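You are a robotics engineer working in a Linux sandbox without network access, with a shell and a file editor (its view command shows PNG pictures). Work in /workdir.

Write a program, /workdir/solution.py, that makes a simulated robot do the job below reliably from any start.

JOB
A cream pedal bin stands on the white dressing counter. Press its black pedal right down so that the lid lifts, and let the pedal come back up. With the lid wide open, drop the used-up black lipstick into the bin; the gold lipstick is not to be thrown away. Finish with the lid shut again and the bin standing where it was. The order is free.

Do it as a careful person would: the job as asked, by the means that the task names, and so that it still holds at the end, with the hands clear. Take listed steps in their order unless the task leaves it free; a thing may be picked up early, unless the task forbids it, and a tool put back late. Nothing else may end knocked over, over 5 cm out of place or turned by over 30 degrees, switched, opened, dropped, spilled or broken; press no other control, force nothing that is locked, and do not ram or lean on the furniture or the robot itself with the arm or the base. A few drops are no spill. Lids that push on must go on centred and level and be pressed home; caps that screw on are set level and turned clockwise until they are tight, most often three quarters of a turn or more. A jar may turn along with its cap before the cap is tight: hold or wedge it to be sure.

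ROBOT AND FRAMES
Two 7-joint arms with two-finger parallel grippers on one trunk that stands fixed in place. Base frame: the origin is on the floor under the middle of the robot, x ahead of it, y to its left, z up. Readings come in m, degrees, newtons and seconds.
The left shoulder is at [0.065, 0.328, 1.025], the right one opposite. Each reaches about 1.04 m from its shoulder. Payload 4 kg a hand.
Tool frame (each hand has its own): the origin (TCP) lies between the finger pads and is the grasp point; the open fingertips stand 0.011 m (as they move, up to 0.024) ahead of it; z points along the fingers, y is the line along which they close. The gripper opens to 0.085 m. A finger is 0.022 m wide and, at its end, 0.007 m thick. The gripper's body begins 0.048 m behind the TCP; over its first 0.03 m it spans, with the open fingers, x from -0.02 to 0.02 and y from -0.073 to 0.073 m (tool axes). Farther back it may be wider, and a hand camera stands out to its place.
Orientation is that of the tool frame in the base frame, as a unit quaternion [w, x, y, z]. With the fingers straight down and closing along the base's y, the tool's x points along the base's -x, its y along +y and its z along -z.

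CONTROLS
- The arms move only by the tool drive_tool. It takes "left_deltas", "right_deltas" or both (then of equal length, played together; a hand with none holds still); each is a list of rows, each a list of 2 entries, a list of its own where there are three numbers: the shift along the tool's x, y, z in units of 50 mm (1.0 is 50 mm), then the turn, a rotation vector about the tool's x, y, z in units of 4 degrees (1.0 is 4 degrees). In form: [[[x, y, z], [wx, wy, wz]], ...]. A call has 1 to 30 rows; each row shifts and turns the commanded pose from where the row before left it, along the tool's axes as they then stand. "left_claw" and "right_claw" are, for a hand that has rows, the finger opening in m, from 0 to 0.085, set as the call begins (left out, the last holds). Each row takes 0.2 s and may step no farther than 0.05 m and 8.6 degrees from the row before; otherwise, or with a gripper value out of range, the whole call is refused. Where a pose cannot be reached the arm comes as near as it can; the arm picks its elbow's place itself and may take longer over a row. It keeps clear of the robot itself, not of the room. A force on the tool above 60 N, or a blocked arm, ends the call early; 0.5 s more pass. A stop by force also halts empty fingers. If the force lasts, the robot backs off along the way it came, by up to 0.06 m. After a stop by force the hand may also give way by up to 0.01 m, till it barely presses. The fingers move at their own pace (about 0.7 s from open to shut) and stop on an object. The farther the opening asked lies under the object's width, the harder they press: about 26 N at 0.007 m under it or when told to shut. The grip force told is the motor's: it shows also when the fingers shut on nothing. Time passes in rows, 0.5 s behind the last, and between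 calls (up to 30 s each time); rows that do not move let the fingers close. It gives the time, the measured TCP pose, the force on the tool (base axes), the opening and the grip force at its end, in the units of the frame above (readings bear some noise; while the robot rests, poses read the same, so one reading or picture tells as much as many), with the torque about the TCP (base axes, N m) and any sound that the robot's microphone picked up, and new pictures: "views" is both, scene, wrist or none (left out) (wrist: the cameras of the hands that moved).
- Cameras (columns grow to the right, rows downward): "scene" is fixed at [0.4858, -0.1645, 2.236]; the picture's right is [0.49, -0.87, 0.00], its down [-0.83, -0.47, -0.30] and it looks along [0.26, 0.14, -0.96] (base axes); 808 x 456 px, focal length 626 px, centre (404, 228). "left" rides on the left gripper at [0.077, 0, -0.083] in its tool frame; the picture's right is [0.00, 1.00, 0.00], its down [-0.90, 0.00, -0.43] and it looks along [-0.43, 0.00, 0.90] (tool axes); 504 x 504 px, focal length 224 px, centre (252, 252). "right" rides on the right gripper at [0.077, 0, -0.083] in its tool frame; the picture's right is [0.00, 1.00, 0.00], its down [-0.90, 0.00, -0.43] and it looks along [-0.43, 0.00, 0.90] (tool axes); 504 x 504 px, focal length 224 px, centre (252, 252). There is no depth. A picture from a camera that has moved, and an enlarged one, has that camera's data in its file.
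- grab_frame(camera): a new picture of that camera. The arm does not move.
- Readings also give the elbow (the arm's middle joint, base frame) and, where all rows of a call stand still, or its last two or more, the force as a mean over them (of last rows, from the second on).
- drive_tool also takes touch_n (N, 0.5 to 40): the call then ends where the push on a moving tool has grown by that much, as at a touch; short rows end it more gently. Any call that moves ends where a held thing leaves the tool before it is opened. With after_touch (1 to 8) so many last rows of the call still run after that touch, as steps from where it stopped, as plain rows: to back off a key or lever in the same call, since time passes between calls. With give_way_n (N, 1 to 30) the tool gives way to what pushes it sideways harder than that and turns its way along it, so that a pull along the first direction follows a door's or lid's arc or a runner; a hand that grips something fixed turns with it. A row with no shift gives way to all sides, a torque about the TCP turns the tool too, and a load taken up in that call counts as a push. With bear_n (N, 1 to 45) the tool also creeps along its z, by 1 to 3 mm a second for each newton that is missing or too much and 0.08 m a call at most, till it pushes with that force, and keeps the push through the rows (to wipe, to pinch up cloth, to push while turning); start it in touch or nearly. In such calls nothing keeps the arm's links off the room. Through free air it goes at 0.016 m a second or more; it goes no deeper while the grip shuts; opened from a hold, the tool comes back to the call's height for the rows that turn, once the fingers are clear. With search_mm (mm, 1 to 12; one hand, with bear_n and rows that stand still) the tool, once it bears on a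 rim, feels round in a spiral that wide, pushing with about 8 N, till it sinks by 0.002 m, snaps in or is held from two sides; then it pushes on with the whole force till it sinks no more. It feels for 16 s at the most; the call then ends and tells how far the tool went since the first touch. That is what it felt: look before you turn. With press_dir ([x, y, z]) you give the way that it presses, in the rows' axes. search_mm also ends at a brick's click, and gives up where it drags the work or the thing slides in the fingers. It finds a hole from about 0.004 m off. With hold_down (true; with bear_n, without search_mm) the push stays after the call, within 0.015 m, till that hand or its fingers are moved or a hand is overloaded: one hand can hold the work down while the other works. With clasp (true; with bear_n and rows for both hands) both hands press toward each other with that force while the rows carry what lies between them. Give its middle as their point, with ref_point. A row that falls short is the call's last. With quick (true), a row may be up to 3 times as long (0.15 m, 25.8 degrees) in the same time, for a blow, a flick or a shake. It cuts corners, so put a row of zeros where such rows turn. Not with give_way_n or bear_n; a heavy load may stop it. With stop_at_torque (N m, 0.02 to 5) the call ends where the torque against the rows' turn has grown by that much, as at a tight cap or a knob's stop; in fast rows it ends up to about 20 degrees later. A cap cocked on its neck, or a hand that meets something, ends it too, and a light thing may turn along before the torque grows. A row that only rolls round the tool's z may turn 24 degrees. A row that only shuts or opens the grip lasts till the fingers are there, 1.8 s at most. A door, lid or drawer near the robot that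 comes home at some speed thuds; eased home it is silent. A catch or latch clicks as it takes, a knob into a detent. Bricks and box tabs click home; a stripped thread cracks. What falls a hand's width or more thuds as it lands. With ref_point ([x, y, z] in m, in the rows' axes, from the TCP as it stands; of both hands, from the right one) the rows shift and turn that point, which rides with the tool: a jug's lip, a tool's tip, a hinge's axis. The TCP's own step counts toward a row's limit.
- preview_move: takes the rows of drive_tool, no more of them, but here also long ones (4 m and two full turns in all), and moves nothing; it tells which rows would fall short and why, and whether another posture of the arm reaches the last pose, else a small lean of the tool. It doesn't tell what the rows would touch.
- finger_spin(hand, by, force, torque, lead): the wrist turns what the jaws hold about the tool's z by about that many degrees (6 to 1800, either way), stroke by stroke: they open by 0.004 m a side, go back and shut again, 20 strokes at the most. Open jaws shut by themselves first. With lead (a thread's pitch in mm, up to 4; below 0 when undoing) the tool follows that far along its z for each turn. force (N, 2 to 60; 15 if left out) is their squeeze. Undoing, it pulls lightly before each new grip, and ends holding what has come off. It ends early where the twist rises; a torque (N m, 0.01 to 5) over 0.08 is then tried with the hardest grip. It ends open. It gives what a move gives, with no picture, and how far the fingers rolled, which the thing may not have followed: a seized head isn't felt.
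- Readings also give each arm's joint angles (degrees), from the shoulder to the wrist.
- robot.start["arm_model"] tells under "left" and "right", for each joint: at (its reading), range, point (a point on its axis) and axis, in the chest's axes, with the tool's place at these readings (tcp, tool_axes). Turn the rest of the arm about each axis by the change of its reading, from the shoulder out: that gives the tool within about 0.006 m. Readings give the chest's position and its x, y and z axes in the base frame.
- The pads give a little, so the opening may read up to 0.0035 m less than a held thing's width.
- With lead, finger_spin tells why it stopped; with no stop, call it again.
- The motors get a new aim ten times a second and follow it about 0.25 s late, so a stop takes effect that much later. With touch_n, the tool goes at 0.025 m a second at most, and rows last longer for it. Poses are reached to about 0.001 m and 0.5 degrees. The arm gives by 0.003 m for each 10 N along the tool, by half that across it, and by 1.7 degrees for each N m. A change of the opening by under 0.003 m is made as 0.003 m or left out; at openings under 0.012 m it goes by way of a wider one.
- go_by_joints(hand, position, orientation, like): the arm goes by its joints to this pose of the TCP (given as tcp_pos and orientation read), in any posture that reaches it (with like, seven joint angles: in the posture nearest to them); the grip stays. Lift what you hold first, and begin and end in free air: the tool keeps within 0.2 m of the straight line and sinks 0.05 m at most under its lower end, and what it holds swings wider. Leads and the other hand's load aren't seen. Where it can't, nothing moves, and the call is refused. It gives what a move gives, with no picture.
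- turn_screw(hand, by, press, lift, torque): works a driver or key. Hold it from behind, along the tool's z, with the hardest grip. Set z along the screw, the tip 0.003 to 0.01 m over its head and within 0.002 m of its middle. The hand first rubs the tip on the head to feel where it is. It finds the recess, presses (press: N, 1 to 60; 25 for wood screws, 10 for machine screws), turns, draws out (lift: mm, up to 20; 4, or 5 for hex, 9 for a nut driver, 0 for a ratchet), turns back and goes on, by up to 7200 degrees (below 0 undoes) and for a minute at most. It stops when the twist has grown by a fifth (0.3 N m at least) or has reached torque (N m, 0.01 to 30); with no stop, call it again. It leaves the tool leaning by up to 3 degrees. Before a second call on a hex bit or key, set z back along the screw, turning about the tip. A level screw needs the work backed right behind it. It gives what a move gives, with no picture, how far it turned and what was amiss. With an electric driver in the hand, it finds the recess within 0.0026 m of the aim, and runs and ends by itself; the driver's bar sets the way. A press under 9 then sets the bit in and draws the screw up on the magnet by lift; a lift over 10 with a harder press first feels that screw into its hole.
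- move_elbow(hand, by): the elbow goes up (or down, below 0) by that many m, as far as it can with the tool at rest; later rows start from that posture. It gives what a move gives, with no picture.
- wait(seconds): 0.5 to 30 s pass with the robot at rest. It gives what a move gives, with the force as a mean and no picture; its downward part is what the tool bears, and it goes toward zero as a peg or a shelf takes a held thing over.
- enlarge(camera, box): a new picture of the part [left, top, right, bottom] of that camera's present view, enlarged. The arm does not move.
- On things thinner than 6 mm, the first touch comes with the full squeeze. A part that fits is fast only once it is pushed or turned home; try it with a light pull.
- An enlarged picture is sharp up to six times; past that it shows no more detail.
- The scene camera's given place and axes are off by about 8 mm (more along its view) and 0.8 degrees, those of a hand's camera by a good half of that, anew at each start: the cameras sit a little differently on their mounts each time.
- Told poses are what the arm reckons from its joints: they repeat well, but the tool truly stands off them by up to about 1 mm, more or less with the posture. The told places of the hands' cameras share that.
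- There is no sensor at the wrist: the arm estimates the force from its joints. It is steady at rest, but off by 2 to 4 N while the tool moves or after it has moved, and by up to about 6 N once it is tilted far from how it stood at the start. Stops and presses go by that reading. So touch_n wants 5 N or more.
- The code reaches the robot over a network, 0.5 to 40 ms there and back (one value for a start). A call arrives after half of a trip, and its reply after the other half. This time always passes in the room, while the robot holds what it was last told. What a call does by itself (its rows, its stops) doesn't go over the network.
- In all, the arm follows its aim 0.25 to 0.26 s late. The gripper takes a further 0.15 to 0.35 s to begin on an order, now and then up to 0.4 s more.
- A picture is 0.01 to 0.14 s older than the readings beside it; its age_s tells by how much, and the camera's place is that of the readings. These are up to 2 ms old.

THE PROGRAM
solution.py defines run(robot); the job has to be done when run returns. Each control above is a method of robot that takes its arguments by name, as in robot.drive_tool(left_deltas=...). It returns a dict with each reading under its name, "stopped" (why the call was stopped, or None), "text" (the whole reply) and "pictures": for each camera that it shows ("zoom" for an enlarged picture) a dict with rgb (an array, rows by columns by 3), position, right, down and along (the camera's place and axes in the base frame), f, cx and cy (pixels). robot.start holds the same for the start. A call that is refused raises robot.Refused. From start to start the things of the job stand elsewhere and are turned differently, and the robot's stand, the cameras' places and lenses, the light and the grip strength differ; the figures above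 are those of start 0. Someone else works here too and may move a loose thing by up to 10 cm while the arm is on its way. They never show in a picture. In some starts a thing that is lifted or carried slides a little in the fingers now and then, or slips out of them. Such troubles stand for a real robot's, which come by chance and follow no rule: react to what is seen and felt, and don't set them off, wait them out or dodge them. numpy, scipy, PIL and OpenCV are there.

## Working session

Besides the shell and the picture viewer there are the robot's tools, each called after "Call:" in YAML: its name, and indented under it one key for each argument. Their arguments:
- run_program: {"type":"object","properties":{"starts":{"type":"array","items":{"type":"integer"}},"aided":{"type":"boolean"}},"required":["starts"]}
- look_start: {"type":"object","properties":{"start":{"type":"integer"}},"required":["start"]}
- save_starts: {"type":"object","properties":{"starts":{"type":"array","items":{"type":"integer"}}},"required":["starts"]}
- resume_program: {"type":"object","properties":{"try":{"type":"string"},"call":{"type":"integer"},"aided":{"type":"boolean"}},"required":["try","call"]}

Start 0 reads:
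time: 0.0
left_tcp_pos: [0.3733, 0.3356, 1.1295]
left_orientation: [0.0, 0.0, 1.0, -0.001]
left_ft_force: [0.0, 0.0, 0.0]
left_wrist_torque: [0.0, 0.0, 0.0]
left_opening: 0.0853
left_gripper_force: 0.1
left_joint angles: [109.0, -33.4, 66.4, 92.8, 30.7, 100.3, 139.5]
left_elbow: [0.1419, 0.5409, 1.379]
right_tcp_pos: [0.3737, -0.336, 1.129]
right_orientation: [0.0, 0.0, 1.0, 0.001]
right_ft_force: [0.0, 0.0, 0.0]
right_wrist_torque: [0.0, 0.0, 0.0]
right_opening: 0.0853
right_gripper_force: 0.1
right_joint angles: [116.8, -42.1, 60.0, 92.7, 37.4, 107.3, 128.2]
right_elbow: [0.1929, -0.5741, 1.341]
chest position: [-0.0001, -0.0001, 1.025]
chest axes: [[1.0, 0.0, 0.0], [0.0, 1.0, 0.0], [0.0, 0.0, 1.0]]
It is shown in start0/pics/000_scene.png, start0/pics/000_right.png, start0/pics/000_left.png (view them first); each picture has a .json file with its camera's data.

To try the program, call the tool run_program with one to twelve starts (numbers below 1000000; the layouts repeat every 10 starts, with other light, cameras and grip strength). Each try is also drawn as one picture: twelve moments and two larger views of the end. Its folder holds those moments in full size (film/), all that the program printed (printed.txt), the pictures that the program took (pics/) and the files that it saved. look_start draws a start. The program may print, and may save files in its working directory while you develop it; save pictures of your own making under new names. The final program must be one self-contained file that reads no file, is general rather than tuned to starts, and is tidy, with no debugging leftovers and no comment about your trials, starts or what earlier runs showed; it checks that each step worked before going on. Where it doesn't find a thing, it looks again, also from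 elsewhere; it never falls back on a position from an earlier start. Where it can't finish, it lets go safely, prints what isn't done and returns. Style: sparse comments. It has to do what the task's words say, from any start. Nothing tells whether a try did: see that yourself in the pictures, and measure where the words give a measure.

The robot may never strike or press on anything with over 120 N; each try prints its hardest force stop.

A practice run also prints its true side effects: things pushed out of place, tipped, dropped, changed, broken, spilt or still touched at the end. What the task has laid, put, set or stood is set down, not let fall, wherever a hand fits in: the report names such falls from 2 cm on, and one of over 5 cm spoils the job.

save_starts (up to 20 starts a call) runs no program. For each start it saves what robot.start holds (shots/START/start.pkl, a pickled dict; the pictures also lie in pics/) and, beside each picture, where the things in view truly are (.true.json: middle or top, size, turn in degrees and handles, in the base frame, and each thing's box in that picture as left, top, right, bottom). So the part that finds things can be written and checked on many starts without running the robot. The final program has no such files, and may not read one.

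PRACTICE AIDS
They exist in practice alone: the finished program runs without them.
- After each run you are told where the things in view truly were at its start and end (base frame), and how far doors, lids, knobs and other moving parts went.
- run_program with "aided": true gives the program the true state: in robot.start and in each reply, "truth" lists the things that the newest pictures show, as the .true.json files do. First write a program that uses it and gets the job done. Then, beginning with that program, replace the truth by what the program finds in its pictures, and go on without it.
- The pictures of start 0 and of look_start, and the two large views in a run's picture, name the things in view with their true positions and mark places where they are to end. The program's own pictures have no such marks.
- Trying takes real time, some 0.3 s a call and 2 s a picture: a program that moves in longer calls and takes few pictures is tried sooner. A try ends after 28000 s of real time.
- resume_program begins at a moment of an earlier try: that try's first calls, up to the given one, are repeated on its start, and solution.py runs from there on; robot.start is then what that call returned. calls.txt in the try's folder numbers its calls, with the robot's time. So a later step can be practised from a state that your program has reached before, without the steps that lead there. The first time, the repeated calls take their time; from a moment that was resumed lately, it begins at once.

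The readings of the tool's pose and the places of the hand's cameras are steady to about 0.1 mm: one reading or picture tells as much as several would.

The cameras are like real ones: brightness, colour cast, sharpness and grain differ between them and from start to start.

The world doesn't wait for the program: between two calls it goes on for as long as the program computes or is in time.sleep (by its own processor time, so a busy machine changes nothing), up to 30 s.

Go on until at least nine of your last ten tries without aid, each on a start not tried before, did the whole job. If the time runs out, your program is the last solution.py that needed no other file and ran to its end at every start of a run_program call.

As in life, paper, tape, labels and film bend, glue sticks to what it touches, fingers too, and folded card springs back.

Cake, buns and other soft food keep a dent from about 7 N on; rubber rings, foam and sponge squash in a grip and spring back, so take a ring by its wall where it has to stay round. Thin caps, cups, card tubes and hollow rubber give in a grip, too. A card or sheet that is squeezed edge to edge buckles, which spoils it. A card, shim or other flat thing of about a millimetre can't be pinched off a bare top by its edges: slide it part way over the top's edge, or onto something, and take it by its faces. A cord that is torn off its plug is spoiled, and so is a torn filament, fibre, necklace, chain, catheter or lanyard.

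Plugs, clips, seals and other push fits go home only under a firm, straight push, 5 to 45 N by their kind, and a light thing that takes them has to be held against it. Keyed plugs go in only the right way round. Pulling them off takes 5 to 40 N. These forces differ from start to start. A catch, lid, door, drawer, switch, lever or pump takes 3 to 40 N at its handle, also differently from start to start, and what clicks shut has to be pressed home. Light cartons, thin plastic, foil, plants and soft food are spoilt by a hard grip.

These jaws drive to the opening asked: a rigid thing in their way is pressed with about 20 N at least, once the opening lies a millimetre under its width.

```bash
cd /workdir; ls -laR . | head -50; cat start0/pics/*.json; nproc; python3 -c "import cv2, scipy, numpy; print(cv2.__version__, scipy.__version__, numpy.__version__)"; pip list 2>/dev/null
```

```text
.:
total 16
drwxr-xr-x  4 agent agent 4096 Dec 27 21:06 .
drwxr-xr-x 22 root  root  4096 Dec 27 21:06 ..
drwxr-xr-x  2 agent agent 4096 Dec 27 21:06 pics
drwxr-xr-x  3 agent agent 4096 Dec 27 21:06 start0

./pics:
total 8
drwxr-xr-x 2 agent agent 4096 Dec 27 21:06 .
drwxr-xr-x 4 agent agent 4096 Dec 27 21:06 ..

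./start0:
total 12
drwxr-xr-x 3 agent agent 4096 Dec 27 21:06 .
drwxr-xr-x 4 agent agent 4096 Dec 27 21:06 ..
drwxr-xr-x 2 agent agent 4096 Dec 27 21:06 pics

./start0/pics:
total 1324
drwxr-xr-x 2 agent agent   4096 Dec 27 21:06 .
drwxr-xr-x 3 agent agent   4096 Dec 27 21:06 ..
-rw-r--r-- 1 agent agent    195 Jan  1  1970 000_left.json
-rw-r--r-- 1 agent agent 403944 Jan  1  1970 000_left.png
-rw-r--r-- 1 agent agent    195 Jan  1  1970 000_right.json
-rw-r--r-- 1 agent agent 340776 Jan  1  1970 000_right.png
-rw-r--r-- 1 agent agent    197 Jan  1  1970 000_scene.json
-rw-r--r-- 1 agent agent 582743 Jan  1  1970 000_scene.png
{"position": [0.2972, 0.336, 1.2124], "right": [0.0012, 1.0, -0.0031], "down": [0.9025, 0.0001, 0.4308], "along": [0.4308, -0.0034, -0.9025], "f": 223.9, "cx": 252.0, "cy": 252.0, "age_s": 0.032}{"position": [0.2963, -0.3359, 1.2118], "right": [0.0016, 1.0, 0.0013], "down": [0.9023, -0.002, 0.4312], "along": [0.4312, 0.0005, -0.9023], "f": 223.9, "cx": 252.0, "cy": 252.0, "age_s": 0.034}{"position": [0.4858, -0.1645, 2.236], "right": [0.487, -0.8734, 0.0], "down": [-0.8343, -0.4653, -0.2958], "along": [0.2583, 0.1441, -0.9553], "f": 626.4, "cx": 404.0, "cy": 228.0, "age_s": 0.036}2
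4.12.0 1.16.1 2.3.5
```

View /workdir/start0/pics/000_scene.png

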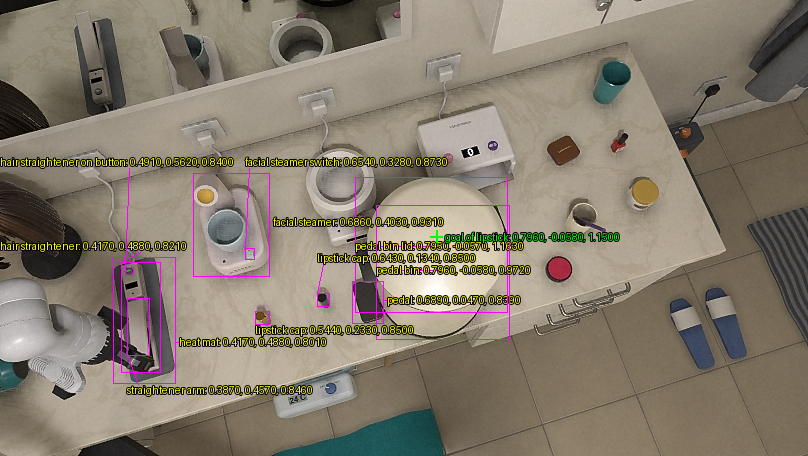

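View /workdir/start0/pics/000_right.png

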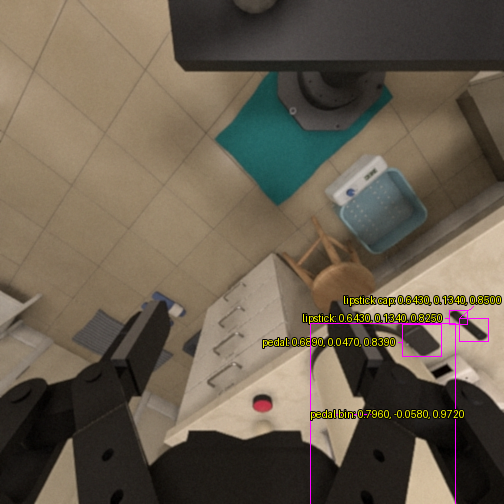

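View /workdir/start0/pics/000_left.png

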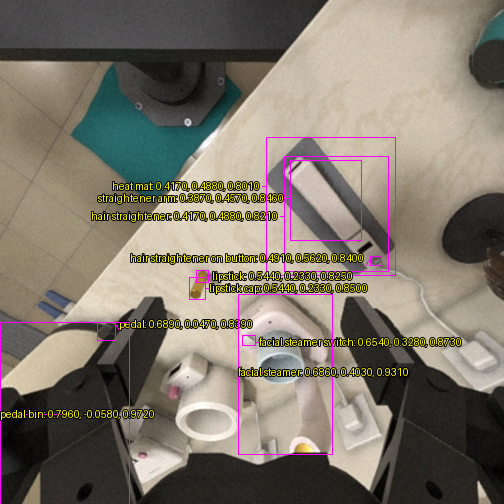

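Call:
save_starts:
  starts: [0,1,2,3,4,5,6,7,8,9,10,11,12,13,14,15,16,17,18,19]

```text
shots/0: start.pkl, pics/000_scene.true.json, pics/000_right.true.json, pics/000_left.true.json
shots/1: start.pkl, pics/000_scene.true.json, pics/000_right.true.json, pics/000_left.true.json
shots/2: start.pkl, pics/000_scene.true.json, pics/000_right.true.json, pics/000_left.true.json
shots/3: start.pkl, pics/000_scene.true.json, pics/000_right.true.json, pics/000_left.true.json
shots/4: start.pkl, pics/000_scene.true.json, pics/000_right.true.json, pics/000_left.true.json
shots/5: start.pkl, pics/000_scene.true.json, pics/000_right.true.json, pics/000_left.true.json
shots/6: start.pkl, pics/000_scene.true.json, pics/000_right.true.json, pics/000_left.true.json
shots/7: start.pkl, pics/000_scene.true.json, pics/000_right.true.json, pics/000_left.true.json
shots/8: start.pkl, pics/000_scene.true.json, pics/000_right.true.json, pics/000_left.true.json
shots/9: start.pkl, pics/000_scene.true.json, pics/000_right.true.json, pics/000_left.true.json
shots/10: start.pkl, pics/000_scene.true.json, pics/000_right.true.json, pics/000_left.true.json
shots/11: start.pkl, pics/000_scene.true.json, pics/000_right.true.json, pics/000_left.true.json
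shots/12: start.pkl, pics/000_scene.true.json, pics/000_right.true.json, pics/000_left.true.json
shots/13: start.pkl, pics/000_scene.true.json, pics/000_right.true.json, pics/000_left.true.json
shots/14: start.pkl, pics/000_scene.true.json, pics/000_right.true.json, pics/000_left.true.json
shots/15: start.pkl, pics/000_scene.true.json, pics/000_right.true.json, pics/000_left.true.json
shots/16: start.pkl, pics/000_scene.true.json, pics/000_right.true.json, pics/000_left.true.json
shots/17: start.pkl, pics/000_scene.true.json, pics/000_right.true.json, pics/000_left.true.json
shots/18: start.pkl, pics/000_scene.true.json, pics/000_right.true.json, pics/000_left.true.json
shots/19: start.pkl, pics/000_scene.true.json, pics/000_right.true.json, pics/000_left.true.json
```

```bash
cd /workdir; ls shots/0/pics; cat shots/0/pics/000_scene.true.json; python3 -c "
import pickle
d=pickle.load(open('shots/0/start.pkl','rb'))
for k,v in d.items():
    if k!='pictures': print(k, v)
for k,v in d['pictures'].items(): print(k, {a:(b if a!='rgb' else b.shape) for a,b in v.items()})
"
```

```text
000_left.json
000_left.png
000_left.true.json
000_right.json
000_right.png
000_right.true.json
000_scene.json
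000_scene.png
000_scene.true.json
{"time_s": 0.0, "things": [{"name": "pedal", "centre": [0.689, 0.047, 0.839], "handles": [[0.687, 0.049, 0.844]], "moves": "turns", "axis": [-0.7, -0.71, 0.0], "pivot": [0.864, -0.124, 0.836], "now": -0.0, "shut_open": [0.0, 6.0], "box": [352, 281, 383, 323]}, {"name": "pedal bin lid", "centre": [0.795, -0.057, 1.163], "handles": [[0.698, 0.038, 1.151]], "moves": "turns", "axis": [0.7, 0.71, 0.0], "pivot": [0.886, -0.145, 1.149], "now": -0.0, "shut_open": [0.0, 94.0], "box": [355, 177, 507, 312]}, {"name": "lipstick", "centre": [0.643, 0.134, 0.825], "size": [0.021, 0.021, 0.05], "yaw": 45.0, "tilt": 0, "foot_top_z": [0.8, 0.85]}, {"name": "pedal bin", "centre": [0.796, -0.058, 0.972], "size": [0.25, 0.25, 0.345], "yaw": -134.0, "tilt": 0, "foot_top_z": [0.8, 1.145], "box": [376, 205, 509, 339]}, {"name": "straightener arm", "centre": [0.387, 0.457, 0.846], "moves": "turns", "axis": [-0.71, 0.71, 0.0], "pivot": [0.443, 0.513, 0.831], "now": 11.0, "shut_open": [0.0, 11.0], "box": [127, 298, 149, 355]}, {"name": "lipstick cap", "centre": [0.544, 0.233, 0.85], "size": [0.021, 0.021, 0.044], "yaw": 45.0, "tilt": 0, "foot_top_z": [0.828, 0.872], "box": [255, 311, 269, 324]}, {"name": "hair straightener", "centre": [0.417, 0.488, 0.821], "size": [0.038, 0.25, 0.036], "yaw": -45.0, "tilt": 0, "foot_top_z": [0.803, 0.839], "box": [121, 262, 160, 372]}, {"name": "heat mat", "centre": [0.417, 0.488, 0.801], "size": [0.096, 0.276, 0.003], "yaw": -45.0, "tilt": 0, "foot_top_z": [0.8, 0.803], "box": [113, 257, 175, 383]}, {"name": "lipstick", "centre": [0.544, 0.233, 0.825], "size": [0.021, 0.021, 0.05], "yaw": 45.0, "tilt": 0, "foot_top_z": [0.8, 0.85]}, {"name": "facial steamer switch", "centre": [0.654, 0.328, 0.873], "handles": [[0.653, 0.328, 0.877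]], "moves": "turns", "axis": [0.71, -0.71, 0.0], "pivot": [0.653, 0.328, 0.872], "now": -0.0, "shut_open": [0.0, 14.0], "box": [245, 248, 254, 259]}, {"name": "hair straightener on button", "centre": [0.491, 0.562, 0.84], "handles": [[0.491, 0.562, 0.844]], "moves": "slides", "axis": [0.0, 0.0, -1.0], "now": -0.0, "shut_open": [0.0, 0.003], "box": [125, 267, 133, 275]}, {"name": "facial steamer", "centre": [0.686, 0.403, 0.931], "size": [0.118, 0.179, 0.263], "yaw": -45.0, "tilt": 0, "foot_top_z": [0.8, 1.063], "box": [193, 173, 269, 276]}, {"name": "lipstick cap", "centre": [0.643, 0.134, 0.85], "size": [0.021, 0.021, 0.044], "yaw": 45.0, "tilt": 0, "foot_top_z": [0.828, 0.872], "box": [317, 293, 329, 306]}]}stopped None
text time: 0.0
left_tcp_pos: [0.3733, 0.3356, 1.1295]
left_orientation: [0.0, 0.0, 1.0, -0.001]
left_ft_force: [0.0, 0.0, 0.0]
left_wrist_torque: [0.0, 0.0, 0.0]
left_opening: 0.0853
left_gripper_force: 0.1
left_joint angles: [109.0, -33.4, 66.4, 92.8, 30.7, 100.3, 139.5]
left_elbow: [0.1419, 0.5409, 1.379]
right_tcp_pos: [0.3737, -0.336, 1.129]
right_orientation: [0.0, 0.0, 1.0, 0.001]
right_ft_force: [0.0, 0.0, 0.0]
right_wrist_torque: [0.0, 0.0, 0.0]
right_opening: 0.0853
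right_gripper_force: 0.1
right_joint angles: [116.8, -42.1, 60.0, 92.7, 37.4, 107.3, 128.2]
right_elbow: [0.1929, -0.5741, 1.341]
chest position: [-0.0001, -0.0001, 1.025]
chest axes: [[1.0, 0.0, 0.0], [0.0, 1.0, 0.0], [0.0, 0.0, 1.0]]
time 0.0
left_tcp_pos [0.3733, 0.3356, 1.1295]
left_orientation [0.0, 0.0, 1.0, -0.001]
left_ft_force [0.0, 0.0, 0.0]
left_wrist_torque [0.0, 0.0, 0.0]
left_opening 0.0853
left_gripper_force 0.1
left_joint angles [109.0, -33.4, 66.4, 92.8, 30.7, 100.3, 139.5]
left_elbow [0.1419, 0.5409, 1.379]
right_tcp_pos [0.3737, -0.336, 1.129]
right_orientation [0.0, 0.0, 1.0, 0.001]
right_ft_force [0.0, 0.0, 0.0]
right_wrist_torque [0.0, 0.0, 0.0]
right_opening 0.0853
right_gripper_force 0.1
right_joint angles [116.8, -42.1, 60.0, 92.7, 37.4, 107.3, 128.2]
right_elbow [0.1929, -0.5741, 1.341]
chest position [-0.0001, -0.0001, 1.025]
chest axes [[1.0, 0.0, 0.0], [0.0, 1.0, 0.0], [0.0, 0.0, 1.0]]
arm_model {'left': {'at': [109.0, -33.36, 66.42, 92.78, 30.71, 100.27, 139.5], 'range': [[-175.0, 175.0], [-126.0, 126.0], [-175.0, 175.0], [2.0, 145.0], [-175.0, 175.0], [-117.0, 117.0], [-175.0, 175.0]], 'point': [[0.06, 0.33, -0.1284], [0.0651, 0.3282, 0.0], [0.1088, 0.4356, 0.1757], [0.1424, 0.5412, 0.3546], [0.2944, 0.4043, 0.3952], [0.3735, 0.3365, 0.4142], [0.3734, 0.336, 0.2467]], 'axis': [[0.0, 0.0, -1.0], [0.9455, -0.3255, 0.0], [0.179, 0.52, 0.8352], [0.6274, 0.5936, -0.504], [0.7483, -0.6388, 0.1791], [0.6495, 0.7604, -0.0018], [-0.0004, -0.002, -1.0]], 'slides': [False, False, False, False, False, False, False], 'tcp': [0.3733, 0.3357, 0.1047], 'tool_axes': [[-1.0, 0.0001, 0.0004], [0.0001, 1.0, -0.002], [-0.0004, -0.002, -1.0]]}, 'right': {'at': [116.76, -42.11, 60.0, 92.75, 37.41, 107.32, 128.23], 'range': [[-175.0, 175.0], [-126.0, 126.0], [-175.0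, 175.0], [2.0, 145.0], [-175.0, 175.0], [-117.0, 117.0], [-175.0, 175.0]], 'point': [[0.06, -0.33, -0.1284], [0.0648, -0.3276, 0.0], [0.134, -0.4507, 0.1561], [0.1929, -0.5744, 0.3158], [0.3114, -0.4161, 0.3819], [0.3739, -0.3366, 0.4136], [0.3737, -0.3362, 0.2462]], 'axis': [[0.0, 0.0, 1.0], [-0.8929, -0.4503, 0.0], [-0.302, 0.5988, -0.7418], [-0.7357, 0.3485, 0.5808], [-0.5911, -0.749, -0.2993], [-0.7853, 0.6192, 0.0015], [0.0002, -0.0022, 1.0]], 'slides': [False, False, False, False, False, False, False], 'tcp': [0.3737, -0.3359, 0.1041], 'tool_axes': [[-1.0, 0.0005, 0.0002], [0.0005, 1.0, 0.0022], [-0.0002, 0.0022, -1.0]]}}
scene {'position': array([ 0.4858, -0.1645,  2.236 ]), 'right': array([ 0.487 , -0.8734,  0.    ]), 'down': array([-0.8343, -0.4653, -0.2958]), 'along': array([ 0.2583,  0.1441, -0.9553]), 'f': 626.4, 'cx': 404.0, 'cy': 228.0, 'age_s': 0.036, 'rgb': (456, 808, 3)}
right {'position': array([ 0.2963, -0.3359,  1.2118]), 'right': array([0.0016, 1.    , 0.0013]), 'down': array([ 0.9023, -0.002 ,  0.4312]), 'along': array([ 4.312e-01,  5.000e-04, -9.023e-01]), 'f': 223.9, 'cx': 252.0, 'cy': 252.0, 'age_s': 0.034, 'rgb': (504, 504, 3)}
left {'position': array([0.2972, 0.336 , 1.2124]), 'right': array([ 0.0012,  1.    , -0.0031]), 'down': array([9.025e-01, 1.000e-04, 4.308e-01]), 'along': array([ 0.4308, -0.0034, -0.9025]), 'f': 223.9, 'cx': 252.0, 'cy': 252.0, 'age_s': 0.032, 'rgb': (504, 504, 3)}
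```

```bash
cd /workdir; python3 -c "
from PIL import Image
for g in range(3):
    im=Image.new('RGB',(1616,912))
    for i in range(4):
        s=g*4+i
        im.paste(Image.open(f'shots/{s}/pics/000_scene.png'),((i%2)*808,(i//2)*456))
    im.save(f'pics/m{g}.png')
"
```

```text
(no output)
```

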